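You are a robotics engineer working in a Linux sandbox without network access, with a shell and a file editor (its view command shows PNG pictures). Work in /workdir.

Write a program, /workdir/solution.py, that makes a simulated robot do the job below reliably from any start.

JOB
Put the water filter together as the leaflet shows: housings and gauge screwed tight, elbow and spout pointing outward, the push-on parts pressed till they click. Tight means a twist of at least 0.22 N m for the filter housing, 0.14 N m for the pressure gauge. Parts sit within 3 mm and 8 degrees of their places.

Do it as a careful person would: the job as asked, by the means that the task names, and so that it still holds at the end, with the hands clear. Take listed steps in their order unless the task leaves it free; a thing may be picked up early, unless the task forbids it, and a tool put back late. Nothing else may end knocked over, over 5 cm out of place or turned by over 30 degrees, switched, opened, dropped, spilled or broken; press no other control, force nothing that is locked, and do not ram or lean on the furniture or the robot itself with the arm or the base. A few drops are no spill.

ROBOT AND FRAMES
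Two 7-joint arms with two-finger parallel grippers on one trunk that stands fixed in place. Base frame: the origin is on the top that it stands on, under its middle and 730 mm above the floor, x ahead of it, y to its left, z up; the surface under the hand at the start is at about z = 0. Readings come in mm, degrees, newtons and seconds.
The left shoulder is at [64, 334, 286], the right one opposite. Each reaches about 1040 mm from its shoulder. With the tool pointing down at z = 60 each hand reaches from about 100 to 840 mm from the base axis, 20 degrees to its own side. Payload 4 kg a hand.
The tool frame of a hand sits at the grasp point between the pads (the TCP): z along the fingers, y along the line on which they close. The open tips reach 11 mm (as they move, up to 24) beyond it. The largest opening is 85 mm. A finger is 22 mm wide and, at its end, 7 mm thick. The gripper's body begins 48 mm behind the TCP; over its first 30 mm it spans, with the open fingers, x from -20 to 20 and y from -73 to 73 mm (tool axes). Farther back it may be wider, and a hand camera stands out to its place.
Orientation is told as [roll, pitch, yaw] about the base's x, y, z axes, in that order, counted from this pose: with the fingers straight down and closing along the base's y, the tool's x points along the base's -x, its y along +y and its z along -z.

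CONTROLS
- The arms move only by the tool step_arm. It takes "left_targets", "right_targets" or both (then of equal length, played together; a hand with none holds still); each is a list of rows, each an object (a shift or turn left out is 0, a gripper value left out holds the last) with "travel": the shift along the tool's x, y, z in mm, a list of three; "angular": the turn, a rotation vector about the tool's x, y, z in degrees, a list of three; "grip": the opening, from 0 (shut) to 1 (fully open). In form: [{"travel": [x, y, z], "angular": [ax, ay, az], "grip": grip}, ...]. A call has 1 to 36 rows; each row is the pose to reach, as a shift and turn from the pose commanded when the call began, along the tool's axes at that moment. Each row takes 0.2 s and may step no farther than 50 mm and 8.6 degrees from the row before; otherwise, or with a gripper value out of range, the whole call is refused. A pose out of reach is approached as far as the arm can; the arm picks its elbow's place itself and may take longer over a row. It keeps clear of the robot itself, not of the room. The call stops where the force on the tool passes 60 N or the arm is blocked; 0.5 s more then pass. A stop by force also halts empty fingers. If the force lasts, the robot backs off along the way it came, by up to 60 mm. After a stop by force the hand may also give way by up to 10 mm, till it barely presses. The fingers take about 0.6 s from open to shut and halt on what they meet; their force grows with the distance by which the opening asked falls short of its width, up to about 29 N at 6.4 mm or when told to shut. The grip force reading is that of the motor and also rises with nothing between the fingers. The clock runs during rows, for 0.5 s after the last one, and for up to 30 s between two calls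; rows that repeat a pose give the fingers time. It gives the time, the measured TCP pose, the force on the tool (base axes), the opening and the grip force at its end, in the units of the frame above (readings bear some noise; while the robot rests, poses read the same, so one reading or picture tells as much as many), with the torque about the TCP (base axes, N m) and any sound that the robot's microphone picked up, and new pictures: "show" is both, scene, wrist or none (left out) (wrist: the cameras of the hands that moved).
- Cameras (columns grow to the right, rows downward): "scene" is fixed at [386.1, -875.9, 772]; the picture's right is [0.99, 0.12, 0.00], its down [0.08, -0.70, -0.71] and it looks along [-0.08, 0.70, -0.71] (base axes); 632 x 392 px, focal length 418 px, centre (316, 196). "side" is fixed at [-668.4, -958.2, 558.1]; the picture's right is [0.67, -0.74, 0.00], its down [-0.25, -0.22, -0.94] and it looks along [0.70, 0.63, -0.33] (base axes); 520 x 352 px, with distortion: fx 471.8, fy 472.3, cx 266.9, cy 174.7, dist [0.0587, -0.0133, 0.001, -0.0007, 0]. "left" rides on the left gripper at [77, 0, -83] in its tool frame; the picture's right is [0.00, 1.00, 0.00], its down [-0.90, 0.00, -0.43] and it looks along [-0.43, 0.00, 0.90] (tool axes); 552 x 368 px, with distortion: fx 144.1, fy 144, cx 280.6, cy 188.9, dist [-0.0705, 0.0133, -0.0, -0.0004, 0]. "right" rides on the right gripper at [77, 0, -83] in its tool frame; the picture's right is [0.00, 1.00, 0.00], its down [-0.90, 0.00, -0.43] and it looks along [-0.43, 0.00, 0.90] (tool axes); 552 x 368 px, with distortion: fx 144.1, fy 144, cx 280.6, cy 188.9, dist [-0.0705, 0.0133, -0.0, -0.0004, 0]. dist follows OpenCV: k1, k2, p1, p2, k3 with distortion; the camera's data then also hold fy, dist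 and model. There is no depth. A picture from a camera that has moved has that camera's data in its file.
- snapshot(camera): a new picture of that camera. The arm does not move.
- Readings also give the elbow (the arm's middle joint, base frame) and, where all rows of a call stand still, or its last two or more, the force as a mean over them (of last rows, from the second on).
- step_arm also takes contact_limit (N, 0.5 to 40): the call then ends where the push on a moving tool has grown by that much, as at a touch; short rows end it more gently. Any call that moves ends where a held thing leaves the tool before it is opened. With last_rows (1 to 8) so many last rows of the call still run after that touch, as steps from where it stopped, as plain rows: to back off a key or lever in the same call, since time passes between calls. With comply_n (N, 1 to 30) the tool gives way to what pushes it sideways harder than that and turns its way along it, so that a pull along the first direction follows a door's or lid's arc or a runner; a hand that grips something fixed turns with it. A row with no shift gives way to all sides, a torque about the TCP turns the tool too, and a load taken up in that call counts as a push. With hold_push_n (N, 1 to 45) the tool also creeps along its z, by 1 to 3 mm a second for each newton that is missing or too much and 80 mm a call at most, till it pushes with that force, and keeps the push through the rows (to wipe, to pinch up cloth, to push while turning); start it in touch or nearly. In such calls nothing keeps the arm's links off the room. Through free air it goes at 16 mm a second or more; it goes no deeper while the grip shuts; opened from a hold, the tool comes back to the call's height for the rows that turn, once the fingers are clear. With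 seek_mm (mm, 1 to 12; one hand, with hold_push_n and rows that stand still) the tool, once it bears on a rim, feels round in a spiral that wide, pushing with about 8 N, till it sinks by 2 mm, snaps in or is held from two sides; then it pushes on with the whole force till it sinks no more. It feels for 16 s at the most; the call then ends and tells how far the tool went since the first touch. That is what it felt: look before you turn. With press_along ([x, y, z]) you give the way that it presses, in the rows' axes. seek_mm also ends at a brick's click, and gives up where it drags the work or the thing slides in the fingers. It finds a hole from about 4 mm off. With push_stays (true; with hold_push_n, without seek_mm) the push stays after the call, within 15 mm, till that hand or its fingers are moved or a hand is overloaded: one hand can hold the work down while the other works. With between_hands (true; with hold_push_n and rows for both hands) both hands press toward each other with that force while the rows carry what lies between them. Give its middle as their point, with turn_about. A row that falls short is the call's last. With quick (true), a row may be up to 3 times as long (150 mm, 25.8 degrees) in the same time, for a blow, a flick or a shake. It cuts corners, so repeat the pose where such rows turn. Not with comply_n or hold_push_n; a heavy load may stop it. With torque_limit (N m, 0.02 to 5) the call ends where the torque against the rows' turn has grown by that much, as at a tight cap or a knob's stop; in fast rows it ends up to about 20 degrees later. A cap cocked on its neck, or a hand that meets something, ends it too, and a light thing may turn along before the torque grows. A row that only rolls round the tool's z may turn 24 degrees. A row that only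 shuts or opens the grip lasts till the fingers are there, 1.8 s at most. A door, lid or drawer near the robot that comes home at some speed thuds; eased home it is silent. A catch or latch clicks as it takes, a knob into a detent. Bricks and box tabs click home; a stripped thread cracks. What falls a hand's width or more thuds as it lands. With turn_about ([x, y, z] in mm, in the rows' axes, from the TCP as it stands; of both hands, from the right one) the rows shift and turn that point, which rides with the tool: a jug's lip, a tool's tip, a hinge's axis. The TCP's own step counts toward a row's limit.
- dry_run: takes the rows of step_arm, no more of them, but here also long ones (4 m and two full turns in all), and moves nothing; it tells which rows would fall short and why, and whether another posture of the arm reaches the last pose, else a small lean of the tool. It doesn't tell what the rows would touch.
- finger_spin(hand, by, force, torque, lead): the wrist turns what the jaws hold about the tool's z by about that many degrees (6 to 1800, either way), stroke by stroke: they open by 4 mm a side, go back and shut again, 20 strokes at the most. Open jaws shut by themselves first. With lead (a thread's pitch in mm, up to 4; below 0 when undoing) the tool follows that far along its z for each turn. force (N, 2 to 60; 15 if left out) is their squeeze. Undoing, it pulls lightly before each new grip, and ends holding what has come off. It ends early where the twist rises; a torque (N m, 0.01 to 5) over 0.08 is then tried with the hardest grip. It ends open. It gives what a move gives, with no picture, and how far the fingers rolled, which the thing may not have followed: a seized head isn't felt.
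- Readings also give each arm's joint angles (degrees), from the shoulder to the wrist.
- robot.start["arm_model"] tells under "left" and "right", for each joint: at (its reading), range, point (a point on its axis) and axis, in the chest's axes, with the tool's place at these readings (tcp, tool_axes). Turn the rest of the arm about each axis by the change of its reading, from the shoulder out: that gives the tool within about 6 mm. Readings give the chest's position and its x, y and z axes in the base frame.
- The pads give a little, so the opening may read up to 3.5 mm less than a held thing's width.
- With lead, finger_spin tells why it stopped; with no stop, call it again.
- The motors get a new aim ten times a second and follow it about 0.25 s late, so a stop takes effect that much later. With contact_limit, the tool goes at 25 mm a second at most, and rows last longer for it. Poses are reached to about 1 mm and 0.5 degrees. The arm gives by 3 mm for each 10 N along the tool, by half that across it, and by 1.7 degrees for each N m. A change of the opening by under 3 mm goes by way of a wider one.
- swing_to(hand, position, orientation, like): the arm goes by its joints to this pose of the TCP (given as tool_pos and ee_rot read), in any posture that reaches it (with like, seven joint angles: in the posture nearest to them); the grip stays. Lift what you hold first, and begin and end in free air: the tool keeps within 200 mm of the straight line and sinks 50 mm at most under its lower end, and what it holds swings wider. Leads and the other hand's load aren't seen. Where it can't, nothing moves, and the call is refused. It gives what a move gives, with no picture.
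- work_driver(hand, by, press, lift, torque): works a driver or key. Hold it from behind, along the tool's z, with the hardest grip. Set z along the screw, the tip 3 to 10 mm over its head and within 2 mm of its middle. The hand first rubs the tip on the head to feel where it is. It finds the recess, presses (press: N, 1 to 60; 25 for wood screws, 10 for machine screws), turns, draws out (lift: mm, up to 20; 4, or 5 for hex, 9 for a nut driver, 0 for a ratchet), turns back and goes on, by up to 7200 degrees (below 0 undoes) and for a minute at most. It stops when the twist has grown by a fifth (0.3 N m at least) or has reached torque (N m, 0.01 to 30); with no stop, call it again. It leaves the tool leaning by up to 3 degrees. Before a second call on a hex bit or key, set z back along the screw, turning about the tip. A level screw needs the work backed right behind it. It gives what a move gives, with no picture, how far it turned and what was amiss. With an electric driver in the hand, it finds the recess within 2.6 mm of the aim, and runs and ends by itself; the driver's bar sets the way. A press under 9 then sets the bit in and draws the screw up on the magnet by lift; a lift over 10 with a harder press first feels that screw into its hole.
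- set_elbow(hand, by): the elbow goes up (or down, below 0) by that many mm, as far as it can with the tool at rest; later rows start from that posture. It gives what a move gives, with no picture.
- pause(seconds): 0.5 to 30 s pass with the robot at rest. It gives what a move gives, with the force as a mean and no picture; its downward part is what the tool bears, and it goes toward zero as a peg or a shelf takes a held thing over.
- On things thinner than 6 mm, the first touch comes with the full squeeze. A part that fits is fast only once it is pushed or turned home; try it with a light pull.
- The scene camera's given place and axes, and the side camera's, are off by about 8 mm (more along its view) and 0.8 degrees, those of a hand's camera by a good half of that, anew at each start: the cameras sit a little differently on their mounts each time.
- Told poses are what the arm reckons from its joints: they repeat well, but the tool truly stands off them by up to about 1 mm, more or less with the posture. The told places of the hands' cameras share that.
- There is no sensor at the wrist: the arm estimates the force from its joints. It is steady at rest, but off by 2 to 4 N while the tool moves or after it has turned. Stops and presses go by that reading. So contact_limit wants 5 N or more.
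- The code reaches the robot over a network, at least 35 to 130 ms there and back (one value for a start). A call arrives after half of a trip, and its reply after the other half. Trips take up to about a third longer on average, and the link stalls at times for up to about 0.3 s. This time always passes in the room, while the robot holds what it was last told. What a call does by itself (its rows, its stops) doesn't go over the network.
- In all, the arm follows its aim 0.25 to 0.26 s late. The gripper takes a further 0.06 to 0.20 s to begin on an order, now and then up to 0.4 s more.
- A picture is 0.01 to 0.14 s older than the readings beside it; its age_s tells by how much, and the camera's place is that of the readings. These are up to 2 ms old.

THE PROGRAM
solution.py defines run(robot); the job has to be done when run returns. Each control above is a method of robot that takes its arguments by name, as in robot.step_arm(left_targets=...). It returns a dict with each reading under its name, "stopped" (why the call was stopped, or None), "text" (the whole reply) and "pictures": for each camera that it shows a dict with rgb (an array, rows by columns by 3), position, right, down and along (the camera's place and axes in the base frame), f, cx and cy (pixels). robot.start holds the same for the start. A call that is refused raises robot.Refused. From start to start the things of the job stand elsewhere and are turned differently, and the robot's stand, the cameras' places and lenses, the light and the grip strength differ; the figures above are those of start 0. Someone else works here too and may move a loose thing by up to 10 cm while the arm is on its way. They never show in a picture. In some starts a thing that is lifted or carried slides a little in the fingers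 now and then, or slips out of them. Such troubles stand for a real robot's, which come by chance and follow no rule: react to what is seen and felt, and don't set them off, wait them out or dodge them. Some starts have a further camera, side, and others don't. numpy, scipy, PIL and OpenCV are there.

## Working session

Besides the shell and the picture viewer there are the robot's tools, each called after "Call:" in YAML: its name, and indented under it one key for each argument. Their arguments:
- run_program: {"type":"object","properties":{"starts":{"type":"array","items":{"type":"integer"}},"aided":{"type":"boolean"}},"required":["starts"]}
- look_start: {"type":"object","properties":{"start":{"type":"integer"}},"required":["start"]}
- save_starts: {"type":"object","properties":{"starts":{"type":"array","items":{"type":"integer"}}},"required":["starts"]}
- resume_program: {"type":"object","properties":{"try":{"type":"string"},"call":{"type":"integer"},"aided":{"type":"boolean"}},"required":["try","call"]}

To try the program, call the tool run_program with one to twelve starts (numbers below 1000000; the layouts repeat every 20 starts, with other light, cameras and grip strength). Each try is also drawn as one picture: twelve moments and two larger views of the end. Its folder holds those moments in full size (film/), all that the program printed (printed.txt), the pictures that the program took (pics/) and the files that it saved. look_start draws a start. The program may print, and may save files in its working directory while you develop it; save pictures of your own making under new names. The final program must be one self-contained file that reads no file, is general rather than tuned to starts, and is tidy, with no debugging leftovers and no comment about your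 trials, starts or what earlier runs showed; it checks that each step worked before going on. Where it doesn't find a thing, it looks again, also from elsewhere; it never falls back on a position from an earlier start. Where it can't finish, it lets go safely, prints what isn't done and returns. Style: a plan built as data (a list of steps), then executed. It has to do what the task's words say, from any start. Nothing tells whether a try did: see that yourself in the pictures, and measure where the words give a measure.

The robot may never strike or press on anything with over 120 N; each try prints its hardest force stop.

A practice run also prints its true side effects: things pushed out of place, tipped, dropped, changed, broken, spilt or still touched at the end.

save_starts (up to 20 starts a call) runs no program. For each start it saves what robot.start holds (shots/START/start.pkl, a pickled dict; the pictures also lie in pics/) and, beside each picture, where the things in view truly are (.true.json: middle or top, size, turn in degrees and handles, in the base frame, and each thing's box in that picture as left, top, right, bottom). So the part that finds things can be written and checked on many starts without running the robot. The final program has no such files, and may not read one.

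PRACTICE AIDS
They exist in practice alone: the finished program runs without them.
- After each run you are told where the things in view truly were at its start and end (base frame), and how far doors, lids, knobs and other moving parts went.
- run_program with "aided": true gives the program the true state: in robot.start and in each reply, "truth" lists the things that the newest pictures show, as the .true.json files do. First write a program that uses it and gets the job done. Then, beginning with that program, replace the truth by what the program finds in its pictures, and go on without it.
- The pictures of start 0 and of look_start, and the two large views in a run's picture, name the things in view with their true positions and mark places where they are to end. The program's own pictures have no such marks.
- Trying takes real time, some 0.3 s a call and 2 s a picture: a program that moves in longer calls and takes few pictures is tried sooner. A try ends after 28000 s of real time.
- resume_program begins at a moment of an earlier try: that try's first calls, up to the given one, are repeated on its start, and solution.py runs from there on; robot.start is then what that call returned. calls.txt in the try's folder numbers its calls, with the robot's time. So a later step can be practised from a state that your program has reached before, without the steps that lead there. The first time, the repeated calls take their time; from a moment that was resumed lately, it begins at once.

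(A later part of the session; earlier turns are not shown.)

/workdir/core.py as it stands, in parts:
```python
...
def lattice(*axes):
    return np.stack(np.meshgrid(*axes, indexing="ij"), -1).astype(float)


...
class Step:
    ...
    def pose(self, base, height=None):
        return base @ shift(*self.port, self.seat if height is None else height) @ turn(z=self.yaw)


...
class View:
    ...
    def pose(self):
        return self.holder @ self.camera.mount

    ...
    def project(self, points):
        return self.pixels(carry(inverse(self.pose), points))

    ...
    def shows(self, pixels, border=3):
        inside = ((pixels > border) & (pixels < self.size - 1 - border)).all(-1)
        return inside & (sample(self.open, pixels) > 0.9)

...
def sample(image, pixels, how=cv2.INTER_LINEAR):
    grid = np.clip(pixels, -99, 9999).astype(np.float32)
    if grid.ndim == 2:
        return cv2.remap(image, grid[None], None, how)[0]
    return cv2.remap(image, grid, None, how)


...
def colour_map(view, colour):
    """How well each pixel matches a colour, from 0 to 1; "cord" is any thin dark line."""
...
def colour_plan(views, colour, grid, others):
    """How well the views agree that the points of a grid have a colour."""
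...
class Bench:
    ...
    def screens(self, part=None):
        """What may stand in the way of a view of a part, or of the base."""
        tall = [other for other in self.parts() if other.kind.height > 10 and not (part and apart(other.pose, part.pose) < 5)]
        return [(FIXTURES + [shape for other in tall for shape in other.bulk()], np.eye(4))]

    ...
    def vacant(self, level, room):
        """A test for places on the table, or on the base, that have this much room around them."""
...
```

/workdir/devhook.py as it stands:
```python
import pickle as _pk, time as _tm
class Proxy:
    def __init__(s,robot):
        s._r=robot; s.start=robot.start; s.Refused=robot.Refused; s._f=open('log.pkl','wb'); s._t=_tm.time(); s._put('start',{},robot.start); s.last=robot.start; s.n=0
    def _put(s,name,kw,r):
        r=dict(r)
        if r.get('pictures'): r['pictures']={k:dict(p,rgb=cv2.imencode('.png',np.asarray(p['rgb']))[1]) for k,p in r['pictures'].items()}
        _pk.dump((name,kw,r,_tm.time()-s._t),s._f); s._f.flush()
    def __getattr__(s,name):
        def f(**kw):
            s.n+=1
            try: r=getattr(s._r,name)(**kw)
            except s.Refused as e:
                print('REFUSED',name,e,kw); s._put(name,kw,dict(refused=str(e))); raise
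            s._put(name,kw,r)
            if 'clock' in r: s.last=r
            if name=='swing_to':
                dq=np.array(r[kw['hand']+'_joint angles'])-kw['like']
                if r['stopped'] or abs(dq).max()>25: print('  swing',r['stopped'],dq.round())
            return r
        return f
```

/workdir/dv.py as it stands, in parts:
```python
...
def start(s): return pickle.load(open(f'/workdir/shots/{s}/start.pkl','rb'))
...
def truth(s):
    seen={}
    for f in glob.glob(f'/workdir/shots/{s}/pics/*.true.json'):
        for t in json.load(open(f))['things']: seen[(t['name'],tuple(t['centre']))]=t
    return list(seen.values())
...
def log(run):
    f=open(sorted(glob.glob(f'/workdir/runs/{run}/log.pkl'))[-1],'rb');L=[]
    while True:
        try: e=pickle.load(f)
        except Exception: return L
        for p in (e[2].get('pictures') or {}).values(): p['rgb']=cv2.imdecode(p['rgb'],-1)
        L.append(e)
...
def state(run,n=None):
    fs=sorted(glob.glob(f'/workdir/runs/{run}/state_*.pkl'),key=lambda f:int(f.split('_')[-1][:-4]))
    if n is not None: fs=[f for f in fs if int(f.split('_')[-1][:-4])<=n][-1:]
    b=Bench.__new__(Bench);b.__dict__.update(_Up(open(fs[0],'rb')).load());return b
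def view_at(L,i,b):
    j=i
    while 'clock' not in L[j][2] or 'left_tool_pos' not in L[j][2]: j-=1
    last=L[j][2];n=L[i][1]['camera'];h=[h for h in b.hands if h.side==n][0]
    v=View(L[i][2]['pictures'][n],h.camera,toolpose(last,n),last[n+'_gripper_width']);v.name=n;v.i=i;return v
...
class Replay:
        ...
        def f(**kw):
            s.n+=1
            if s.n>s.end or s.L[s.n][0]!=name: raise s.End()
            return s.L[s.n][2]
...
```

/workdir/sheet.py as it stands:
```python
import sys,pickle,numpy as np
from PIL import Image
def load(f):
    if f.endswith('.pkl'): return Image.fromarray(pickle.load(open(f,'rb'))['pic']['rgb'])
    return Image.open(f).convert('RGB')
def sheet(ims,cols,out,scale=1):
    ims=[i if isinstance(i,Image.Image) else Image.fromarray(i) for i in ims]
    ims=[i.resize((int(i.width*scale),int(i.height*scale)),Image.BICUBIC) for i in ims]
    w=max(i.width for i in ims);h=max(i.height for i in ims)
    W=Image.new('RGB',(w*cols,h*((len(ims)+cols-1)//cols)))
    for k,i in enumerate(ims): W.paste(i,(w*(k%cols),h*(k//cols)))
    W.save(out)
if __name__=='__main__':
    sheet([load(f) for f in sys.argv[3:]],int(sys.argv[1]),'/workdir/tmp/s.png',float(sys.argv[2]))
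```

View /workdir/tmp/a.png

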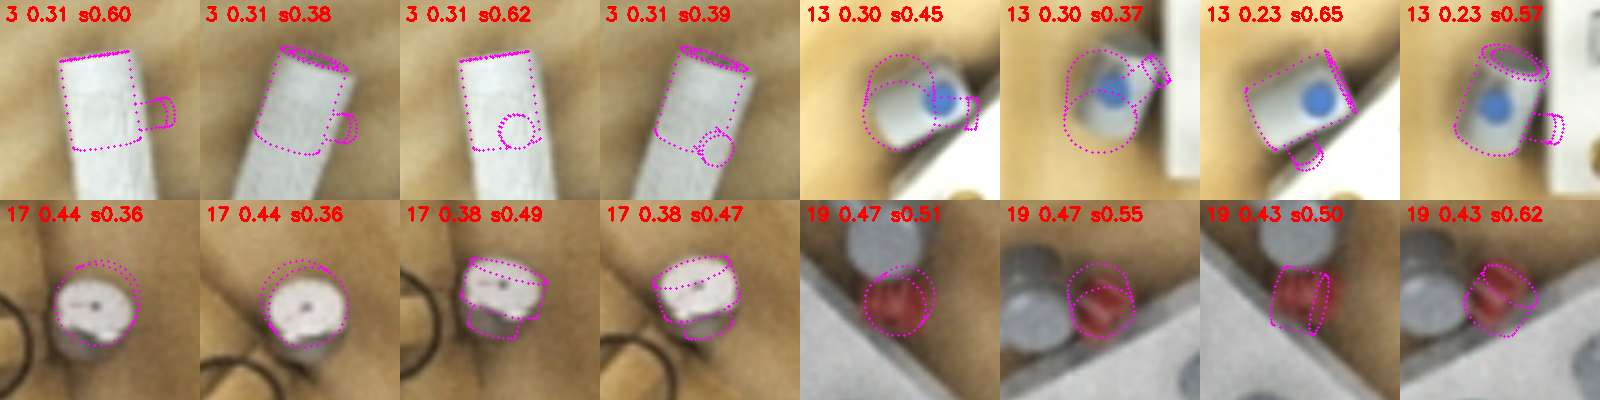

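Call:
run_program:
  starts: [65,48,72,58,57,55,46,50,44,54]
  aided: true

```text
start 65: the program ran to its end; ended at 2382 s after 1003 calls; force stops 0; side effects: none; picture: runs/030_start65/film.png
truly, at the start (base frame, mm): filter base middle [255.0, 30.0, 28.0], turned -90.0 degrees; sealing ring middle [207.0, 444.0, 19.0], turned 88.0 degrees; white cartridge middle [96.0, 65.0, 49.0], turned 74.0 degrees; centering cap middle [16.0, 134.0, 8.0], turned -120.0 degrees; sealing ring middle [204.0, 364.0, 19.0], turned 88.0 degrees; black cartridge middle [353.0, 236.0, 49.0], turned 93.0 degrees; centering cap middle [444.0, 42.0, 8.0], turned 173.0 degrees; sealing ring middle [201.0, 285.0, 19.0], turned 88.0 degrees; green cartridge middle [447.0, -36.0, 49.0], turned -11.0 degrees; centering cap middle [316.0, 327.0, 8.0], turned 12.0 degrees; inlet screen middle [381.0, 153.0, 12.0], turned 8.0 degrees; spout collar middle [239.0, -175.0, 4.0], turned -156.0 degrees; filter housing middle [441.0, -114.0, 62.0], turned -10.0 degrees; filter housing middle [351.0, -308.0, 62.0], turned -85.0 degrees; filter housing middle [187.0, -296.0, 62.0], turned 105.0 degrees; inlet elbow middle [153.0, -156.0, 20.0], turned 143.0 degrees
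truly, at the end (base frame, mm): filter base middle [255.0, 31.0, 28.0], turned -90.0 degrees; sealing ring middle [285.0, 115.0, 28.0], turned 7.0 degrees; white cartridge middle [285.0, 115.0, 90.0], turned 114.0 degrees; centering cap middle [284.0, -53.0, 139.0], turned -170.0 degrees; sealing ring middle [285.0, -55.0, 28.0], turned 25.0 degrees; black cartridge middle [285.0, 31.0, 90.0], turned 93.0 degrees; centering cap middle [285.0, 31.0, 139.0], turned 163.0 degrees; sealing ring middle [285.0, 30.0, 28.0], turned -171.0 degrees; green cartridge middle [285.0, -54.0, 90.0], turned -21.0 degrees; centering cap middle [285.0, 115.0, 139.0], turned -28.0 degrees; inlet screen middle [209.0, 147.0, 38.0], turned -33.0 degrees; spout collar middle [209.0, -85.0, 30.0], turned 151.0 degrees; filter housing middle [285.0, 116.0, 92.0], turned 110.0 degrees; filter housing middle [285.0, 31.0, 92.0], turned 45.0 degrees; filter housing middle [285.0, -54.0, 92.0], turned -152.0 degrees; inlet elbow middle [209.0, 156.0, 46.0], turned -87.0 degrees
  swing None [-32.   1. -32.  -1.  -0.  -0.   1.]
  swing None [28. -1. 28.  1.  1. -0. -0.]
Stopped: the spout is out of reach. Not done: spout
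real 3246

start 48: the program ran to its end; ended at 3295 s after 1486 calls; force stops 0; side effects: none; picture: runs/030_start48/film.png
truly, at the start (base frame, mm): filter base middle [269.0, 72.0, 28.0], turned -93.0 degrees; sealing ring middle [259.0, 466.0, 19.0], turned 96.0 degrees; white cartridge middle [428.0, 112.0, 49.0], turned -81.0 degrees; centering cap middle [422.0, 451.0, 8.0], turned 67.0 degrees; sealing ring middle [267.0, 386.0, 19.0], turned 96.0 degrees; black cartridge middle [18.0, 244.0, 49.0], turned -1.0 degrees; centering cap middle [525.0, 104.0, 8.0], turned 114.0 degrees; sealing ring middle [276.0, 307.0, 19.0], turned 96.0 degrees; green cartridge middle [422.0, 319.0, 49.0], turned -72.0 degrees; centering cap middle [108.0, 412.0, 8.0], turned 176.0 degrees; inlet screen middle [378.0, -143.0, 12.0], turned -24.0 degrees; spout collar middle [144.0, 6.0, 4.0], turned -171.0 degrees; filter housing middle [275.0, -145.0, 62.0], turned -58.0 degrees; filter housing middle [283.0, -421.0, 62.0], turned 52.0 degrees; filter housing middle [98.0, -228.0, 62.0], turned -28.0 degrees; inlet elbow middle [386.0, 42.0, 20.0], turned -93.0 degrees
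truly, at the end (base frame, mm): filter base middle [269.0, 74.0, 28.0], turned -93.0 degrees; sealing ring middle [304.0, 157.0, 28.0], turned 10.0 degrees; white cartridge middle [304.0, 156.0, 90.0], turned -84.0 degrees; centering cap middle [298.0, 72.0, 139.0], turned -16.0 degrees; sealing ring middle [294.0, -14.0, 28.0], turned 22.0 degrees; black cartridge middle [299.0, 72.0, 90.0], turned -174.0 degrees; centering cap middle [303.0, 157.0, 139.0], turned 141.0 degrees; sealing ring middle [299.0, 72.0, 28.0], turned 103.0 degrees; green cartridge middle [294.0, -13.0, 90.0], turned 90.0 degrees; centering cap middle [294.0, -13.0, 139.0], turned 62.0 degrees; inlet screen middle [230.0, 192.0, 38.0], turned -38.0 degrees; spout collar middle [217.0, -39.0, 30.0], turned -128.0 degrees; filter housing middle [304.0, 157.0, 92.0], turned 101.0 degrees; filter housing middle [299.0, 72.0, 92.0], turned -153.0 degrees; filter housing middle [294.0, -13.0, 92.0], turned 47.0 degrees; inlet elbow middle [230.0, 201.0, 46.0], turned -91.0 degrees
  swing stopped (left hand): the held thing left the tool; the commanded pose is now the measured one [-1.  0. -1. -0.  0.  0. -0.]
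  swing None [-32.   1. -32.  -1.   1.   0.  -0.]
  swing None [-34.   1. -34.  -1.   0.  -0.   0.]
Not done: the part under the valve knob has unlatched.
Stopped: the spout is out of reach. Not done: spout
real 4025

start 72: the program ran to its end; ended at 1249 s after 811 calls; force stops 0; side effects: none; picture: runs/030_start72/film.png
truly, at the start (base frame, mm): filter base middle [246.0, 484.0, 28.0], turned -89.0 degrees; sealing ring middle [229.0, 849.0, 19.0], turned 97.0 degrees; white cartridge middle [393.0, 522.0, 49.0], turned 11.0 degrees; centering cap middle [71.0, 559.0, 8.0], turned 119.0 degrees; sealing ring middle [239.0, 769.0, 19.0], turned 97.0 degrees; black cartridge middle [422.0, 838.0, 49.0], turned -92.0 degrees; centering cap middle [345.0, 757.0, 8.0], turned 35.0 degrees; sealing ring middle [249.0, 690.0, 19.0], turned 97.0 degrees; green cartridge middle [66.0, 849.0, 49.0], turned -61.0 degrees; centering cap middle [523.0, 518.0, 8.0], turned 157.0 degrees; inlet screen middle [102.0, 492.0, 12.0], turned -107.0 degrees; spout collar middle [350.0, 281.0, 4.0], turned -93.0 degrees; filter housing middle [340.0, 150.0, 62.0], turned -27.0 degrees; filter housing middle [498.0, 126.0, 62.0], turned 122.0 degrees; filter housing middle [348.0, 60.0, 62.0], turned -75.0 degrees; inlet elbow middle [414.0, 439.0, 20.0], turned 164.0 degrees
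truly, at the end (base frame, mm): filter base middle [375.0, 477.0, 28.0], turned -93.0 degrees; sealing ring middle [401.0, 391.0, 28.0], turned -15.0 degrees; white cartridge middle [409.0, 561.0, 90.0], turned 18.0 degrees; centering cap middle [400.0, 391.0, 139.0], turned 38.0 degrees; sealing ring middle [404.0, 475.0, 28.0], turned 102.0 degrees; black cartridge middle [405.0, 476.0, 90.0], turned -105.0 degrees; centering cap middle [404.0, 476.0, 139.0], turned -7.0 degrees; sealing ring middle [410.0, 561.0, 28.0], turned 94.0 degrees; green cartridge middle [401.0, 391.0, 90.0], turned -114.0 degrees; centering cap middle [409.0, 562.0, 139.0], turned 175.0 degrees; inlet screen middle [102.0, 492.0, 12.0], turned -107.0 degrees; spout collar middle [323.0, 364.0, 30.0], turned 45.0 degrees; filter housing middle [410.0, 561.0, 92.0], turned 146.0 degrees; filter housing middle [400.0, 391.0, 92.0], turned -75.0 degrees; filter housing middle [405.0, 476.0, 92.0], turned 87.0 degrees; inlet elbow middle [124.0, 759.0, 20.0], turned -119.0 degrees
Stopped: the valve is out of reach. Not done: valve, inlet screen, pressure gauge, month marker, valve knob, inlet elbow, spout
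real 1826

start 58: the program ran to its end; ended at 1245 s after 543 calls; force stops 0; side effects: none; picture: runs/030_start58/film.png
truly, at the start (base frame, mm): filter base middle [243.0, 367.0, 28.0], turned -88.0 degrees; sealing ring middle [104.0, 713.0, 19.0], turned 89.0 degrees; white cartridge middle [411.0, 425.0, 49.0], turned 104.0 degrees; centering cap middle [320.0, 659.0, 8.0], turned 142.0 degrees; sealing ring middle [102.0, 633.0, 19.0], turned 89.0 degrees; black cartridge middle [339.0, 758.0, 49.0], turned -65.0 degrees; centering cap middle [393.0, 627.0, 8.0], turned -82.0 degrees; sealing ring middle [101.0, 553.0, 19.0], turned 89.0 degrees; green cartridge middle [274.0, 567.0, 49.0], turned -170.0 degrees; centering cap middle [276.0, 929.0, 8.0], turned -110.0 degrees; inlet screen middle [154.0, -1.0, 12.0], turned 26.0 degrees; spout collar middle [55.0, 166.0, 4.0], turned 14.0 degrees; filter housing middle [393.0, 279.0, 62.0], turned -56.0 degrees; filter housing middle [564.0, 210.0, 62.0], turned 56.0 degrees; filter housing middle [237.0, 26.0, 62.0], turned -141.0 degrees; inlet elbow middle [420.0, 362.0, 20.0], turned 96.0 degrees
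truly, at the end (base frame, mm): filter base middle [400.0, 295.0, 28.0], turned -95.0 degrees; sealing ring middle [437.0, 377.0, 28.0], turned 94.0 degrees; white cartridge middle [438.0, 377.0, 90.0], turned 87.0 degrees; centering cap middle [320.0, 659.0, 8.0], turned 142.0 degrees; sealing ring middle [430.0, 292.0, 28.0], turned -5.0 degrees; black cartridge middle [431.0, 292.0, 90.0], turned -170.0 degrees; centering cap middle [393.0, 627.0, 8.0], turned -82.0 degrees; sealing ring middle [423.0, 207.0, 34.0], turned -88.0 degrees; green cartridge middle [511.0, 150.0, 49.0], turned -12.0 degrees; centering cap middle [276.0, 929.0, 8.0], turned -110.0 degrees; inlet screen middle [154.0, -1.0, 12.0], turned 26.0 degrees; spout collar middle [55.0, 166.0, 4.0], turned 14.0 degrees; filter housing middle [200.0, 561.0, 62.0], turned 13.0 degrees; filter housing middle [564.0, 210.0, 62.0], turned 56.0 degrees; filter housing middle [237.0, 26.0, 62.0], turned -141.0 degrees; inlet elbow middle [205.0, 838.0, 20.0], turned -118.0 degrees
  swing stopped (left hand): the held thing left the tool; the commanded pose is now the measured one [-15.   0. -14.  -0.  -0.  -0.   1.]
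  swing stopped (left hand): the held thing left the tool; the commanded pose is now the measured one [ -2.  15. -12.  -4. -18.  13.  13.]
  swing None [ 20.   1.  27.   1.  36.   1. -12.]
  swing None [ 20.   1.  26.   1.  37.   1. -12.]
  swing None [ 20.   1.  27.   1.  36.   1. -11.]
  swing None [ 20.   1.  26.   1.  37.   0. -12.]
  swing None [ 20.   1.  26.   1.  37.   1. -12.]
  swing None [ 21.   1.  28.   1.  36.  -0. -11.]
  swing None [ 20.   1.  26.   1.  37.   1. -12.]
  swing None [  8.  -0.  11.   0.  35.   2. -11.]
  swing None [ 35.   2.  44.   1. -56.  -8.  50.]
Stopped: the green cartridge could not be picked up. Not done: green cartridge, centering cap, centering cap, centering cap, filter housing, filter housing, filter housing, spout collar, valve, inlet screen, pressure gauge, month marker, valve knob, inlet elbow, spout
real 1788

start 57: the program ran to its end; ended at 1542 s after 961 calls; force stops 0; side effects: none; picture: runs/030_start57/film.png
truly, at the start (base frame, mm): filter base middle [238.0, 265.0, 28.0], turned -87.0 degrees; sealing ring middle [217.0, 643.0, 19.0], turned 90.0 degrees; white cartridge middle [305.0, 574.0, 49.0], turned -161.0 degrees; centering cap middle [64.0, 439.0, 8.0], turned -72.0 degrees; sealing ring middle [216.0, 563.0, 19.0], turned 90.0 degrees; black cartridge middle [425.0, 420.0, 49.0], turned -69.0 degrees; centering cap middle [131.0, 546.0, 8.0], turned 162.0 degrees; sealing ring middle [215.0, 483.0, 19.0], turned 90.0 degrees; green cartridge middle [459.0, 300.0, 49.0], turned -108.0 degrees; centering cap middle [396.0, 642.0, 8.0], turned 123.0 degrees; inlet screen middle [362.0, -130.0, 12.0], turned -38.0 degrees; spout collar middle [188.0, -182.0, 4.0],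 turned -88.0 degrees; filter housing middle [137.0, -69.0, 62.0], turned 149.0 degrees; filter housing middle [516.0, 186.0, 62.0], turned 102.0 degrees; filter housing middle [324.0, 22.0, 62.0], turned 108.0 degrees; inlet elbow middle [408.0, 218.0, 20.0], turned -105.0 degrees
truly, at the end (base frame, mm): filter base middle [279.0, 192.0, 28.0], turned -97.0 degrees; sealing ring middle [309.0, 188.0, 28.0], turned -127.0 degrees; white cartridge middle [319.0, 273.0, 90.0], turned 142.0 degrees; centering cap middle [299.0, 105.0, 139.0], turned 150.0 degrees; sealing ring middle [318.0, 273.0, 28.0], turned 2.0 degrees; black cartridge middle [309.0, 189.0, 90.0], turned -125.0 degrees; centering cap middle [318.0, 273.0, 139.0], turned 96.0 degrees; sealing ring middle [299.0, 104.0, 28.0], turned 23.0 degrees; green cartridge middle [299.0, 105.0, 90.0], turned -155.0 degrees; centering cap middle [309.0, 189.0, 139.0], turned 66.0 degrees; inlet screen middle [246.0, 313.0, 38.0], turned -85.0 degrees; spout collar middle [220.0, 82.0, 30.0], turned 166.0 degrees; filter housing middle [309.0, 189.0, 92.0], turned -164.0 degrees; filter housing middle [299.0, 104.0, 92.0], turned 87.0 degrees; filter housing middle [318.0, 273.0, 92.0], turned -87.0 degrees; inlet elbow middle [247.0, 322.0, 46.0], turned -96.0 degrees
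  swing None [-34.   1. -34.  -1.  -0.  -0.   1.]
  swing None [25. -1. 26.  1.  0. -0.  0.]
  swing None [44. -2. 44.  1.  3.  0. -1.]
  swing None [25. -1. 26.  1.  0. -0.  0.]
  swing None [29. -1. 29.  1.  0. -0.  0.]
  swing None [-37.   1. -37.  -1.   1.  -0.  -0.]
real 2184

start 55: the program ran to its end; ended at 1704 s after 1081 calls; force stops 0; side effects: none; picture: runs/030_start55/film.png
truly, at the start (base frame, mm): filter base middle [213.0, 571.0, 28.0], turned -83.0 degrees; sealing ring middle [212.0, 946.0, 19.0], turned 90.0 degrees; white cartridge middle [444.0, 985.0, 49.0], turned 112.0 degrees; centering cap middle [308.0, 1022.0, 8.0], turned 4.0 degrees; sealing ring middle [212.0, 866.0, 19.0], turned 90.0 degrees; black cartridge middle [398.0, 790.0, 49.0], turned -128.0 degrees; centering cap middle [319.0, 783.0, 8.0], turned -54.0 degrees; sealing ring middle [212.0, 786.0, 19.0], turned 90.0 degrees; green cartridge middle [348.0, 697.0, 49.0], turned -178.0 degrees; centering cap middle [325.0, 897.0, 8.0], turned 142.0 degrees; inlet screen middle [441.0, 177.0, 12.0], turned 53.0 degrees; spout collar middle [398.0, 341.0, 4.0], turned 95.0 degrees; filter housing middle [363.0, 493.0, 62.0], turned -88.0 degrees; filter housing middle [498.0, 451.0, 62.0], turned 118.0 degrees; filter housing middle [288.0, 370.0, 62.0], turned -162.0 degrees; inlet elbow middle [207.0, 286.0, 20.0], turned 63.0 degrees
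truly, at the end (base frame, mm): filter base middle [293.0, 580.0, 28.0], turned -91.0 degrees; sealing ring middle [323.0, 580.0, 28.0], turned 119.0 degrees; white cartridge middle [325.0, 664.0, 90.0], turned 111.0 degrees; centering cap middle [321.0, 495.0, 139.0], turned -35.0 degrees; sealing ring middle [325.0, 664.0, 28.0], turned 88.0 degrees; black cartridge middle [323.0, 579.0, 90.0], turned -139.0 degrees; centering cap middle [324.0, 664.0, 139.0], turned -66.0 degrees; sealing ring middle [321.0, 495.0, 28.0], turned 141.0 degrees; green cartridge middle [321.0, 495.0, 90.0], turned 171.0 degrees; centering cap middle [323.0, 579.0, 139.0], turned 110.0 degrees; inlet screen middle [250.0, 696.0, 38.0], turned 93.0 degrees; spout collar middle [244.0, 464.0, 30.0], turned 74.0 degrees; filter housing middle [325.0, 664.0, 92.0], turned 19.0 degrees; filter housing middle [321.0, 494.0, 92.0], turned -144.0 degrees; filter housing middle [323.0, 579.0, 92.0], turned -45.0 degrees; inlet elbow middle [249.0, 706.0, 46.0], turned -89.0 degrees
  swing None [-41.   1. -41.  -1.   0.  -0.   0.]
  swing None [ 28.  -1.  28.   1. -19.   2.  17.]
  swing None [-28.   1. -28.  -1.   1.   0.  -1.]
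  swing None [31. -1. 31.  1.  1. -0. -0.]
  swing None [25. -1. 25.  1.  1. -0. -0.]
real 2320

start 46: the program ran to its end; ended at 1566 s after 811 calls; force stops 0; side effects: none; picture: runs/030_start46/film.png
truly, at the start (base frame, mm): filter base middle [278.0, 245.0, 28.0], turned -90.0 degrees; sealing ring middle [217.0, 660.0, 19.0], turned 90.0 degrees; white cartridge middle [514.0, 363.0, 49.0], turned 36.0 degrees; centering cap middle [33.0, 693.0, 8.0], turned 99.0 degrees; sealing ring middle [217.0, 580.0, 19.0], turned 90.0 degrees; black cartridge middle [-19.0, 418.0, 49.0], turned -63.0 degrees; centering cap middle [57.0, 489.0, 8.0], turned -101.0 degrees; sealing ring middle [218.0, 500.0, 19.0], turned 90.0 degrees; green cartridge middle [434.0, 259.0, 49.0], turned -145.0 degrees; centering cap middle [297.0, 551.0, 8.0], turned 78.0 degrees; inlet screen middle [377.0, -18.0, 12.0], turned -124.0 degrees; spout collar middle [219.0, 27.0, 4.0], turned -84.0 degrees; filter housing middle [417.0, 347.0, 62.0], turned -62.0 degrees; filter housing middle [64.0, 193.0, 62.0], turned 1.0 degrees; filter housing middle [254.0, -38.0, 62.0], turned -89.0 degrees; inlet elbow middle [471.0, 141.0, 20.0], turned 98.0 degrees
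truly, at the end (base frame, mm): filter base middle [291.0, 205.0, 28.0], turned -94.0 degrees; sealing ring middle [320.0, 202.0, 28.0], turned 18.0 degrees; white cartridge middle [327.0, 287.0, 90.0], turned 32.0 degrees; centering cap middle [327.0, 287.0, 139.0], turned -14.0 degrees; sealing ring middle [326.0, 287.0, 28.0], turned 6.0 degrees; black cartridge middle [321.0, 203.0, 90.0], turned 163.0 degrees; centering cap middle [314.0, 118.0, 139.0], turned 101.0 degrees; sealing ring middle [315.0, 118.0, 28.0], turned 27.0 degrees; green cartridge middle [315.0, 118.0, 90.0], turned -179.0 degrees; centering cap middle [321.0, 203.0, 139.0], turned -61.0 degrees; inlet screen middle [253.0, 323.0, 38.0], turned -148.0 degrees; spout collar middle [237.0, 92.0, 30.0], turned -89.0 degrees; filter housing middle [326.0, 288.0, 92.0], turned 52.0 degrees; filter housing middle [315.0, 118.0, 92.0], turned 33.0 degrees; filter housing middle [320.0, 203.0, 92.0], turned -26.0 degrees; inlet elbow middle [471.0, 141.0, 20.0], turned 98.0 degrees
  swing None [32. -1. 33.  1.  2. -0. -0.]
  swing None [34. -1. 34.  1.  1. -0. -0.]
  swing None [-26.   1. -26.  -1.   0.   0.  -0.]
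  swing None [37. -1. 37.  1.  1.  0. -0.]
  swing None [-26.   1. -25.  -0.  -0.  -0.   1.]
  swing None [-41.   1. -41.  -1.   1.  -0.  -0.]
  swing stopped (right hand): the held thing left the tool; the commanded pose is now the measured one [-10.   7.  -3.  -1.   1.   3. 111.]
Stopped: the pressure gauge is out of reach. Not done: pressure gauge, month marker, valve knob, inlet elbow, spout
real 2086

start 50: the program ran to its end; ended at 1754 s after 1118 calls; force stops 0; side effects: none; picture: runs/030_start50/film.png
truly, at the start (base frame, mm): filter base middle [255.0, -120.0, 28.0], turned -90.0 degrees; sealing ring middle [196.0, 233.0, 19.0], turned 93.0 degrees; white cartridge middle [323.0, 61.0, 49.0], turned 99.0 degrees; centering cap middle [400.0, -132.0, 8.0], turned -65.0 degrees; sealing ring middle [200.0, 153.0, 19.0], turned 93.0 degrees; black cartridge middle [312.0, 311.0, 49.0], turned 64.0 degrees; centering cap middle [327.0, 146.0, 8.0], turned -162.0 degrees; sealing ring middle [203.0, 73.0, 19.0], turned 93.0 degrees; green cartridge middle [428.0, 88.0, 49.0], turned -177.0 degrees; centering cap middle [98.0, 27.0, 8.0], turned -31.0 degrees; inlet screen middle [338.0, -440.0, 12.0], turned -180.0 degrees; spout collar middle [139.0, -193.0, 4.0], turned -164.0 degrees; filter housing middle [303.0, -338.0, 62.0], turned -55.0 degrees; filter housing middle [502.0, -547.0, 62.0], turned -59.0 degrees; filter housing middle [27.0, -503.0, 62.0], turned -35.0 degrees; inlet elbow middle [154.0, -418.0, 20.0], turned 80.0 degrees
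truly, at the end (base frame, mm): filter base middle [252.0, -120.0, 28.0], turned -91.0 degrees; sealing ring middle [283.0, -120.0, 28.0], turned 153.0 degrees; white cartridge middle [283.0, -36.0, 90.0], turned 84.0 degrees; centering cap middle [283.0, -36.0, 139.0], turned -46.0 degrees; sealing ring middle [283.0, -36.0, 28.0], turned 92.0 degrees; black cartridge middle [282.0, -121.0, 90.0], turned 3.0 degrees; centering cap middle [282.0, -121.0, 139.0], turned 177.0 degrees; sealing ring middle [281.0, -206.0, 28.0], turned 91.0 degrees; green cartridge middle [281.0, -205.0, 90.0], turned 163.0 degrees; centering cap middle [280.0, -205.0, 139.0], turned -5.0 degrees; inlet screen middle [208.0, -3.0, 38.0], turned -129.0 degrees; spout collar middle [204.0, -236.0, 30.0], turned -106.0 degrees; filter housing middle [283.0, -36.0, 92.0], turned 89.0 degrees; filter housing middle [282.0, -121.0, 92.0], turned 94.0 degrees; filter housing middle [281.0, -206.0, 92.0], turned 153.0 degrees; inlet elbow middle [208.0, 6.0, 46.0], turned -92.0 degrees
  swing None [-32.   1. -31.  -1.   0.   0.   1.]
Not done: the part under the valve knob has unlatched.
real 2312

start 44: the program ran to its end; ended at 2849 s after 1238 calls; force stops 0; side effects: none; picture: runs/030_start44/film.png
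truly, at the start (base frame, mm): filter base middle [532.0, -127.0, 28.0], turned 179.0 degrees; sealing ring middle [776.0, -474.0, 19.0], turned -43.0 degrees; white cartridge middle [538.0, -573.0, 49.0], turned -45.0 degrees; centering cap middle [381.0, -329.0, 8.0], turned -138.0 degrees; sealing ring middle [718.0, -419.0, 19.0], turned -43.0 degrees; black cartridge middle [484.0, -529.0, 49.0], turned 12.0 degrees; centering cap middle [599.0, -490.0, 8.0], turned -6.0 degrees; sealing ring middle [660.0, -364.0, 19.0], turned -43.0 degrees; green cartridge middle [468.0, -446.0, 49.0], turned 103.0 degrees; centering cap middle [809.0, -242.0, 8.0], turned 127.0 degrees; inlet screen middle [365.0, -267.0, 12.0], turned 153.0 degrees; spout collar middle [110.0, -7.0, 4.0], turned -106.0 degrees; filter housing middle [109.0, -209.0, 62.0], turned -96.0 degrees; filter housing middle [231.0, -332.0, 62.0], turned -80.0 degrees; filter housing middle [376.0, 46.0, 62.0], turned 110.0 degrees; inlet elbow middle [315.0, 126.0, 20.0], turned -40.0 degrees
truly, at the end (base frame, mm): filter base middle [532.0, -128.0, 28.0], turned 179.0 degrees; sealing ring middle [446.0, -156.0, 28.0], turned -25.0 degrees; white cartridge middle [616.0, -161.0, 90.0], turned -6.0 degrees; centering cap middle [531.0, -159.0, 139.0], turned -99.0 degrees; sealing ring middle [531.0, -158.0, 28.0], turned -14.0 degrees; black cartridge middle [531.0, -159.0, 90.0], turned 51.0 degrees; centering cap middle [616.0, -161.0, 139.0], turned 33.0 degrees; sealing ring middle [616.0, -160.0, 28.0], turned -4.0 degrees; green cartridge middle [447.0, -156.0, 90.0], turned 152.0 degrees; centering cap middle [446.0, -157.0, 139.0], turned 156.0 degrees; inlet screen middle [365.0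, -267.0, 12.0], turned 153.0 degrees; spout collar middle [110.0, -7.0, 4.0], turned -106.0 degrees; filter housing middle [446.0, -156.0, 92.0], turned -119.0 degrees; filter housing middle [531.0, -158.0, 92.0], turned -42.0 degrees; filter housing middle [616.0, -160.0, 92.0], turned -143.0 degrees; inlet elbow middle [315.0, 126.0, 20.0], turned -40.0 degrees
Stopped: the spout collar could not be picked up. Not done: spout collar, valve, inlet screen, pressure gauge, month marker, valve knob, inlet elbow, spout
real 2623

start 54: the program ran to its end; ended at 1359 s after 819 calls; force stops 0; side effects: none; picture: runs/030_start54/film.png
truly, at the start (base frame, mm): filter base middle [240.0, -464.0, 28.0], turned 91.0 degrees; sealing ring middle [193.0, -866.0, 19.0], turned -90.0 degrees; white cartridge middle [388.0, -555.0, 49.0], turned 104.0 degrees; centering cap middle [67.0, -685.0, 8.0], turned 124.0 degrees; sealing ring middle [193.0, -786.0, 19.0], turned -90.0 degrees; black cartridge middle [455.0, -806.0, 49.0], turned 91.0 degrees; centering cap middle [406.0, -708.0, 8.0], turned 100.0 degrees; sealing ring middle [193.0, -706.0, 19.0], turned -90.0 degrees; green cartridge middle [112.0, -755.0, 49.0], turned 171.0 degrees; centering cap middle [287.0, -962.0, 8.0], turned -122.0 degrees; inlet screen middle [253.0, -277.0, 12.0], turned -165.0 degrees; spout collar middle [154.0, -6.0, 4.0], turned -157.0 degrees; filter housing middle [416.0, -347.0, 62.0], turned -75.0 degrees; filter housing middle [112.0, -240.0, 62.0], turned -7.0 degrees; filter housing middle [205.0, -154.0, 62.0], turned 121.0 degrees; inlet elbow middle [100.0, -444.0, 20.0], turned -129.0 degrees
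truly, at the end (base frame, mm): filter base middle [239.0, -464.0, 28.0], turned 91.0 degrees; sealing ring middle [211.0, -550.0, 28.0], turned -89.0 degrees; white cartridge middle [211.0, -550.0, 90.0], turned 75.0 degrees; centering cap middle [207.0, -380.0, 139.0], turned 134.0 degrees; sealing ring middle [207.0, -379.0, 28.0], turned 100.0 degrees; black cartridge middle [209.0, -465.0, 90.0], turned 102.0 degrees; centering cap middle [208.0, -465.0, 139.0], turned 110.0 degrees; sealing ring middle [209.0, -465.0, 28.0], turned -109.0 degrees; green cartridge middle [207.0, -380.0, 90.0], turned -148.0 degrees; centering cap middle [210.0, -550.0, 139.0], turned -110.0 degrees; inlet screen middle [287.0, -579.0, 38.0], turned 117.0 degrees; spout collar middle [282.0, -347.0, 30.0], turned -176.0 degrees; filter housing middle [209.0, -465.0, 92.0], turned -109.0 degrees; filter housing middle [207.0, -380.0, 92.0], turned -8.0 degrees; filter housing middle [210.0, -550.0, 92.0], turned 162.0 degrees; inlet elbow middle [287.0, -588.0, 46.0], turned 91.0 degrees
  swing None [-30.   1. -30.  -1.   1.  -0.  -0.]
real 1775
```

```bash
cd /workdir; sed -i "s/if r\['stopped'\] or abs(dq).max()>25: print('  swing',r\['stopped'\],dq.round())/if r['stopped']: print('  swing',s.n,r['stopped'][20:55])/" devhook.py; cat tr.sh; for s in 65 48; do grep -h "SEARCH\|SURVEY" runs/030_start$s/trace.txt | cut -c1-110; ./tr.sh 030_start$s 19 21 | head -4; done; echo; ./tr.sh 030_start72 13 14 | head -4; ./tr.sh 030_start46 15 16 | head -12;  ./tr.sh 030_start44 12 13 | head -12
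```

```text
#!/bin/bash
awk "/STEP $2 /{f=1} /STEP $3 /{f=0} f" runs/$1/trace.txt | grep -v "follow True${4}" | cut -c1-150
[46|201] SURVEY 16 missing ['spout'] [('housing', 442, -115), ('housing', 352, -308), ('housing', 186, -295), 
[100|640] SEARCH spout 33 []
[969|2290] SEARCH spout 23 []
[991|2362] SEARCH spout 7 [('spout', 319, -2, 38, 91)]
[880|1873] STEP 19 spout real 2691
[881|1873]  guess 1 [('0.19', 236, 38, 38, 91), ('0.17', 238, 36, 38, 91), ('0.16', 436, 224, 12, 91)]
[883|1887]  look [189.8 140.2 277.6  89.9]
[883|1887]  guess 2 [('0.21', 192, 100, 26, 83), ('0.20', 250, 159, 26, 88), ('0.19', 250, 154, 38, 91)]
[43|187] SURVEY 16 missing ['spout'] [('housing', 98, -227), ('housing', 275, -146), ('housing', 281, -417), (
[114|671] SEARCH spout 34 []
[440|1093] SEARCH green cartridge 4 [('cartridge', 344, 354, 18, 90)]
[474|1194] SEARCH green cartridge 5 [('cartridge', 507, -8, 18, 90)]
[1385|2880] SEARCH spout 35 []
[1474|3276] SEARCH spout 22 [('spout', 279, 199, 38, 91)]
[1259|2346] STEP 19 spout real 2978
[1260|2346]  guess 1 [('0.31', 209, 153, 38, 91), ('0.28', 209, 153, 38, 91), ('0.23', 248, 207, 38, 91)]
[1271|2371]  guess 3 [('0.26', 272, 202, 25, 83), ('0.22', 201, 6, 38, 91), ('0.21', 201, 26, 38, 91)]
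[1271|2371]  guess 4 [('0.24', 272, 202, 25, 83), ('0.22', 201, 6, 38, 91), ('0.22', 201, 26, 38, 91)]

[797|1241] STEP 13 valve real 1814
[797|1241] CHOOSE 13 valve (34, 244, 16, 0) None via None
[797|1241] ROLL ('valve', 34, 244, 16, 0) False ('valve', 34, 244, 16, 0)
[797|1241] TROUBLE the valve is out of reach
[715|1239] STEP 15 pressure gauge real 1768
[715|1239] CHOOSE 15 pressure gauge (192, -137, 14, 0) ('right', 'lean', 8, 'tw', 0, 'yaw', -300) via None
[724|1254] TROUBLE the pressure gauge is not in the fingers
[727|1254] STEP 15 pressure gauge real 1785
[728|1254]  guess 1 []
[729|1257] TROUBLE the right hand did not get where it was sent
[732|1257] STEP 15 pressure gauge real 1790
[733|1257]  guess 1 []
[735|1265]  look [ 159.6 -100.3  239.2  -44.8]
[735|1265]  guess 2 [('0.22', 228, 75, 44, 90), ('0.18', 329, 69, 44, 40), ('0.18', 225, 117, 44, 90)]
[737|1276]  look [159.6 -29.6 239.9  89.9]
[737|1276]  guess 3 [('0.20', 218, 85, 44, 90), ('0.18', 225, 120, 44, 90), ('0.15', 221, 116, 44, 40)]
[459|788] STEP 12 spout collar real 1119
[459|788] CHOOSE 12 spout collar (109, -7, 4, 0) ('left', 'lean', -8, 'tw', 0, 'yaw', -160) via None
[467|807]  LOST [('spout collar', array([109.7,  -7.9,   0. ,   0. ]))] sup 0.22 like 0.55
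[467|807]  guess 1 [('0.03', 115, 6, 4, 0)]
[470|811]  look [240.4  10.4 232.9 179.9]
[470|811]  guess 2 [('0.31', 110, -8, 4, 0)]
[481|848]  guess 3 [('0.64', 110, -8, 4, 0)]
[481|848] SEARCH spout collar 5 [('collar', 110, -8, 4, 0)]
[481|848]  follow False [0. 0. 0. 0.] sup 0.75 like 0.00
[481|848] CHOOSE 12 spout collar (110, -8, 4, 0) ('left', 'lean', -8, 'tw', 0, 'yaw', -160) via None
[486|858]  LOST [('spout collar', array([109.7,  -8.2,   0. ,   0. ]))] sup 0.14 like 0.63
[486|858]  guess 1 []
```

```bash
cd /workdir && for s in 48 50 65 57 55 54; do ./tr.sh 030_start$s 17 18 | grep -v "load\|base\|STEP"; done; ./tr.sh 030_start58 2 3 | cut -c1-130;  ./tr.sh 030_start58 5 6 | head -22| cut -c1-130
```

```text
[1137|2210] CHOOSE 17 valve knob (145, -363, 9, 0) ('right', 'lean', 30, 'tw', 0, 'yaw', -20) via None
[1216|2295]  peck 20 caught 57.7 found [-2.7 -1.1] ['pop', 'snap']
[1217|2296]  on [219.1  19.9  49.6] ['pop', 'snap']
[1218|2296]  seated [0.2 0.1 1.1 0.  0.  0. ] sup 0.46 0.35 ['pop', 'snap']
[1230|2314]  stood ('knob', 350, -180, 9, 0)
[980|1529] CHOOSE 17 valve knob (208, -414, 9, 0) ('right', 'lean', 22, 'tw', 0, 'yaw', -20) via None
[1010|1570]  peck 4 caught 57.4 found [-0.7  1.2] ['pop', 'snap']
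[1011|1571]  on [ 207.9 -176.    50.3] ['pop', 'snap', 'pop']
[1012|1571]  seated [ 0.4 -0.2  0.5  0.   0.   0. ] sup 0.23 0.20 ['pop', 'snap', 'pop']
[1024|1589]  stood ('knob', 420, -330, 10, 0)
[822|1799] CHOOSE 17 valve knob (498, -199, 9, 0) ('right', 'lean', -8, 'tw', 0, 'yaw', -340) via None
[839|1823]  on [209.2 -26.8  49.2] []
[847|1830]  click 4 ['snap']
[848|1830]  seated [ 0.1 -0.   0.8  0.   0.   0. ] sup 0.93 0.00 ['snap']
[858|1398] CHOOSE 17 valve knob (400, -40, 9, 0) ('left', 'lean', 4, 'tw', 0, 'yaw', -90) via None
[884|1442]  peck 2 caught 56.2 found [-1.1  0.4] []
[885|1443]  on [226.4 139.6  49.5] []
[893|1451]  click 4 ['snap']
[894|1451]  seated [-0.2 -1.1  0.5  0.   0.   0. ] sup 0.73 0.74 ['snap']
[941|1493] CHOOSE 17 valve knob (367, 178, 9, 0) ('left', 'lean', -8, 'tw', 0, 'yaw', -30) via None
[959|1523]  on [245.1 522.8  49.5] []
[967|1531]  click 4 ['snap']
[968|1531]  seated [-0.1  0.1 -1.2  0.   0.   0. ] sup 0.92 0.00 ['snap']
[700|1189] CHOOSE 17 valve knob (430, -482, 9, 0) ('right', 'lean', 4, 'tw', 0, 'yaw', -20) via None
[715|1210]  on [ 282.7 -404.7   48.7] []
[728|1225]  click 5 ['pop', 'snap']
[735|1232]  on [ 282.2 -404.7   49.3] []
[743|1240]  click 4 ['snap']
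[744|1240]  seated [-0.2 -0.8 -0.3  0.   0.   0. ] sup 0.78 0.80 ['snap']
[200|373] STEP 2 sealing ring real 917
[200|373] CHOOSE 2 sealing ring (102, 553, 19, 0) ('left', 'lean', 8, 'tw', 0, 'yaw', -220) via None
[215|397]  load [ 0.3 -0.3  0.5 -0.  -2.   0. ] sup 0.66 0.75 [ 0.1  0.3 -0.5  0.   2.   0. ]
[215|397]  base True [ 1.7 -0.   0.  -0.7] sup 0.72
[215|397]  top [-0.   0.2  0. ] sup 0.73
[217|399]  load [-0.1 -0.1 -0.1  0.   0.1  0. ] sup 0.75 0.75 [-0.1  0.1  0.1  0.  -0.1  0. ]
[217|399]  base True [-1.7  0.8  0.   0.6] sup 0.73
[217|399]  top [-0.2 -0.4  0. ] sup 0.54
[220|402]  ease [1.1 0.  4.9] tilt 1.8 [ 0.1 -0.2 -0.   0.   1.5  0. ] sup 0.66
[222|405]  press 7  [423.3 206.7  40. ] -> [423.3 206.6  37.3]  
[246|426]  peck 8 caught 37.3 found [-1.5  1. ] []
[248|430]  press 7  [421.5 207.9  31.4] -> [421.5 208.1  30.9]  
[248|430]  on [421.5 208.1  30.9] []
[249|431]  press 3  [421.5 208.1  30.9] -> [421.5 208.1  30.8]  
[252|434]  seated [-0.1  0.2  3.1 -3.9  2.9  0. ] sup 0.82 0.65 []
[311|498] STEP 5 green cartridge real 1050
[311|498] CHOOSE 5 green cartridge (275, 567, 49, 0) ('left', 'lean', 0, 'tw', 0, 'yaw', -330) via None
[322|516] TROUBLE the green cartridge is not in the fingers
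[325|516] STEP 5 green cartridge real 1071
[326|516]  guess 1 [('0.55', 317, 486, 18, 90), ('0.04', 387, 231, 75, 0), ('0.00', 531, 474, 49, 0)]
[337|537]  guess 3 [('0.69', 317, 485, 18, 90)]
[337|537] SEARCH green cartridge 4 [('cartridge', 317, 485, 18, 90)]
[337|537] CHOOSE 5 green cartridge (317, 485, 18, 90) ('left', 'lean', 60, 'tw', 0, 'yaw', -170) via [340.  30.   0.   0.]
[347|583] TROUBLE the green cartridge is not in the fingers
[350|583] STEP 5 green cartridge real 1154
[351|583]  guess 1 [('0.00', 249, 216, 49, 0), ('0.00', 379, 384, 75, 0), ('0.00', 383, 315, 75, 0)]
[352|585] TROUBLE the left hand did not get where it was sent
[355|585] STEP 5 green cartridge real 1160
[356|585]  guess 1 [('0.00', 255, 212, 49, 0), ('0.00', 380, 384, 75, 0), ('0.00', 427, 427, 75, 0)]
[358|588]  look [209.4 619.8 263.6 -44.9]
[358|588]  guess 2 [('0.71', 266, 533, 18, 90), ('0.00', 255, 212, 49, 0), ('0.00', 380, 384, 75, 0)]
[369|625]  guess 3 [('0.66', 266, 533, 18, 90), ('0.00', 298, 403, 49, 0)]
[369|625] SEARCH green cartridge 5 [('cartridge', 266, 533, 18, 90)]
[369|625] CHOOSE 5 green cartridge (266, 533, 18, 90) ('left', 'lean', -135, 'tw', 0, 'yaw', 0) via [340.6 701.1  17.9  52.9]
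[373|651]  LOST [('green cartridge', array([291.1, 491.3,  18. , 120.7]))] sup 0.00 like 0.00
[373|651]  guess 1 [('0.00', 131, 389, 49, 0)]
[376|656]  look [360.3 370.3 264.9 135.1]
```

```bash
cd /workdir && cat > t7.py <<'E'
from dv import *
for s in (5,8): print([(t['centre'],t.get('tilt'),t.get('turn')) for t in truth(s) if t['name']=='spout'])
for run in ('030_start65','030_start48'):
    L=log(run);tr=[(i,t['centre'],t.get('tilt')) for i,e in enumerate(L) for t in (e[2].get('truth') or []) if t['name']=='spout'];print(len(tr),tr[:2],tr[-1:])
ims=[]
for s in (5,8): ims.append(cv2.resize(start(s)['pictures']['scene']['rgb'],None,fx=1.25,fy=1.25))
cv2.imwrite('tmp/a.png',np.hstack(ims)[...,::-1])
E
python3 t7.py; sed -n '/SURVEY/,/SEARCH/p' runs/030_start65/trace.txt | grep guess | cut -c1-90 | tr -d "'" | sed -n '1p;4p;8p;12p;16p'
```

```text
[]
[]
0 [] []
0 [] []
[46|201]  guess 16 [(0.18, 295, 648, 68, 0), (0.17, 434, 227, 12, 91), (0.15, 434, 2
[53|274]  guess 19 [(0.19, 434, 228, 12, 91), (0.18, 490, 167, 12, 91), (0.17, 468, 
[64|395]  guess 23 [(0.20, 434, 228, 12, 91), (0.17, 490, 167, 12, 91), (0.16, 449, 
[72|483]  guess 26 [(0.16, 441, 343, 12, 91), (0.16, 434, 221, 12, 91), (0.14, 490, 
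[87|584]  guess 30 [(0.15, 444, 390, 12, 91), (0.15, 434, 229, 12, 91), (0.14, 500, 
```

View /workdir/tmp/a.png

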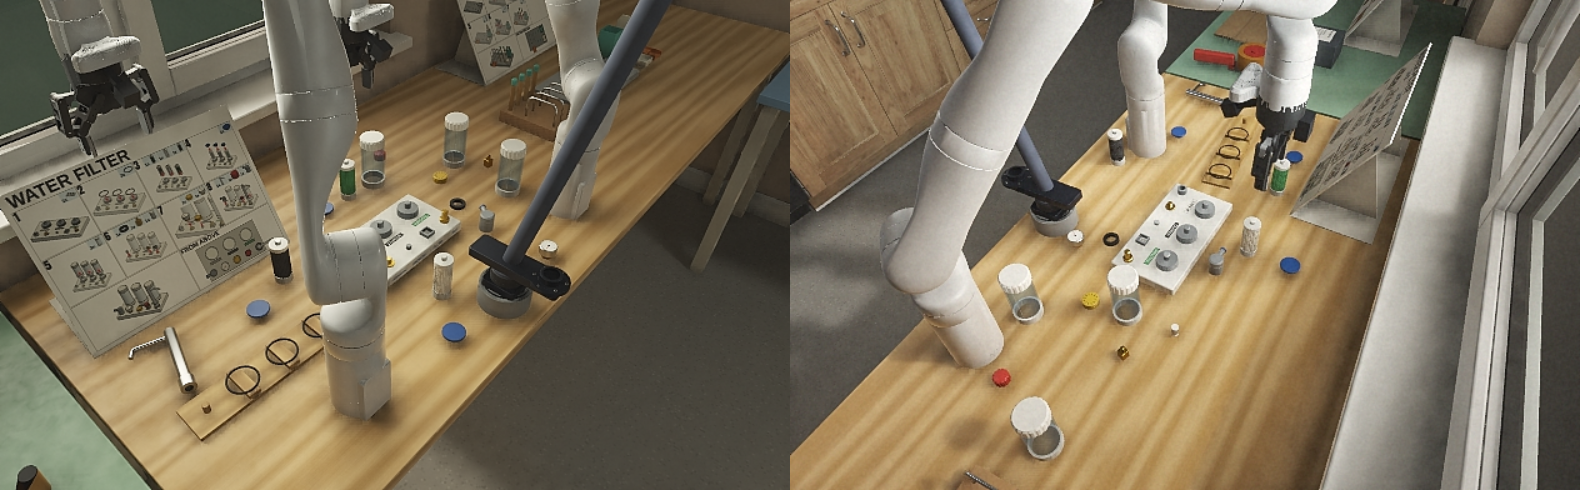

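```bash
cd /workdir && cat >> dv.py <<'E'
def views_of(run,a,z,b=None):
    L=log(run);b=b or state(run,max(z,min(int(f.split('_')[-1][:-4]) for f in glob.glob(f'runs/{run}/state_*.pkl'))))
    return b,[view_at(L,i,b) for i in range(a,z+1) if L[i][0]=='snapshot' and L[i][1]['camera'] in('left','right')]
def txt(im,s): cv2.putText(im,str(s),(3,15),0,.5,(255,0,0),1);return im
def save(rows): cv2.imwrite('tmp/a.png',np.vstack([np.hstack(r) for r in rows])[...,::-1])
E
cat > t7.py <<'E'
from dv import *
rows=[]
for run,n,c in (('030_start65',100,(330,520,12)),('030_start48',114,(150,620,12))):
    b,V=views_of(run,1,n);c=np.array(c,float)
    W=sorted([v for v in V if v.shows(v.project(c[None]))[0]],key=lambda v:np.linalg.norm(v.pose[:3,3]-c))[:2]
    g=lattice(c[0]+np.arange(-150,150.),c[1]+np.arange(-150,150.),[12])[:,:,0]
    r=[txt(sample(v.rgb,v.project(g)),v.pose[:3,3].round()) for v in W]
    G=lambda a:np.dstack([(255*a).astype(np.uint8)]*3)
    r+=[G(sample(colour_map(W[0],'chrome'),W[0].project(g))),G(colour_plan(V,'chrome',g,b.screens())),G(b.vacant(0,3)(g.reshape(-1,3)).reshape(300,300))]
    rows.append(r);print([tuple(v.holder[:2,3].astype(int).tolist()) for v in V[6:]])
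save(rows)
E
python3 t7.py | tr -d ' '
```

```text
[(259,-230),(109,99),(469,-99),(290,360),(219,-220),(460,-19),(289,-339),(499,-200),(79,140),(440,50),(239,260),(460,-230),(329,-320),(390,140),(480,-99),(399,228),(450,19),(239,260),(109,-99),(405,343),(439,307),(408,389),(500,136),(464,171),(517,201)]
[(329,-189),(520,99),(249,470),(110,100),(230,-239),(510,130),(249,470),(280,-410),(79,140),(310,-359),(79,591),(113,555),(148,591),(500,49),(460,-40),(500,180),(79,-139),(409,-139),(329,400),(462,597),(470,30),(439,-80),(245,192),(280,156),(315,191),(290,-360)]
```

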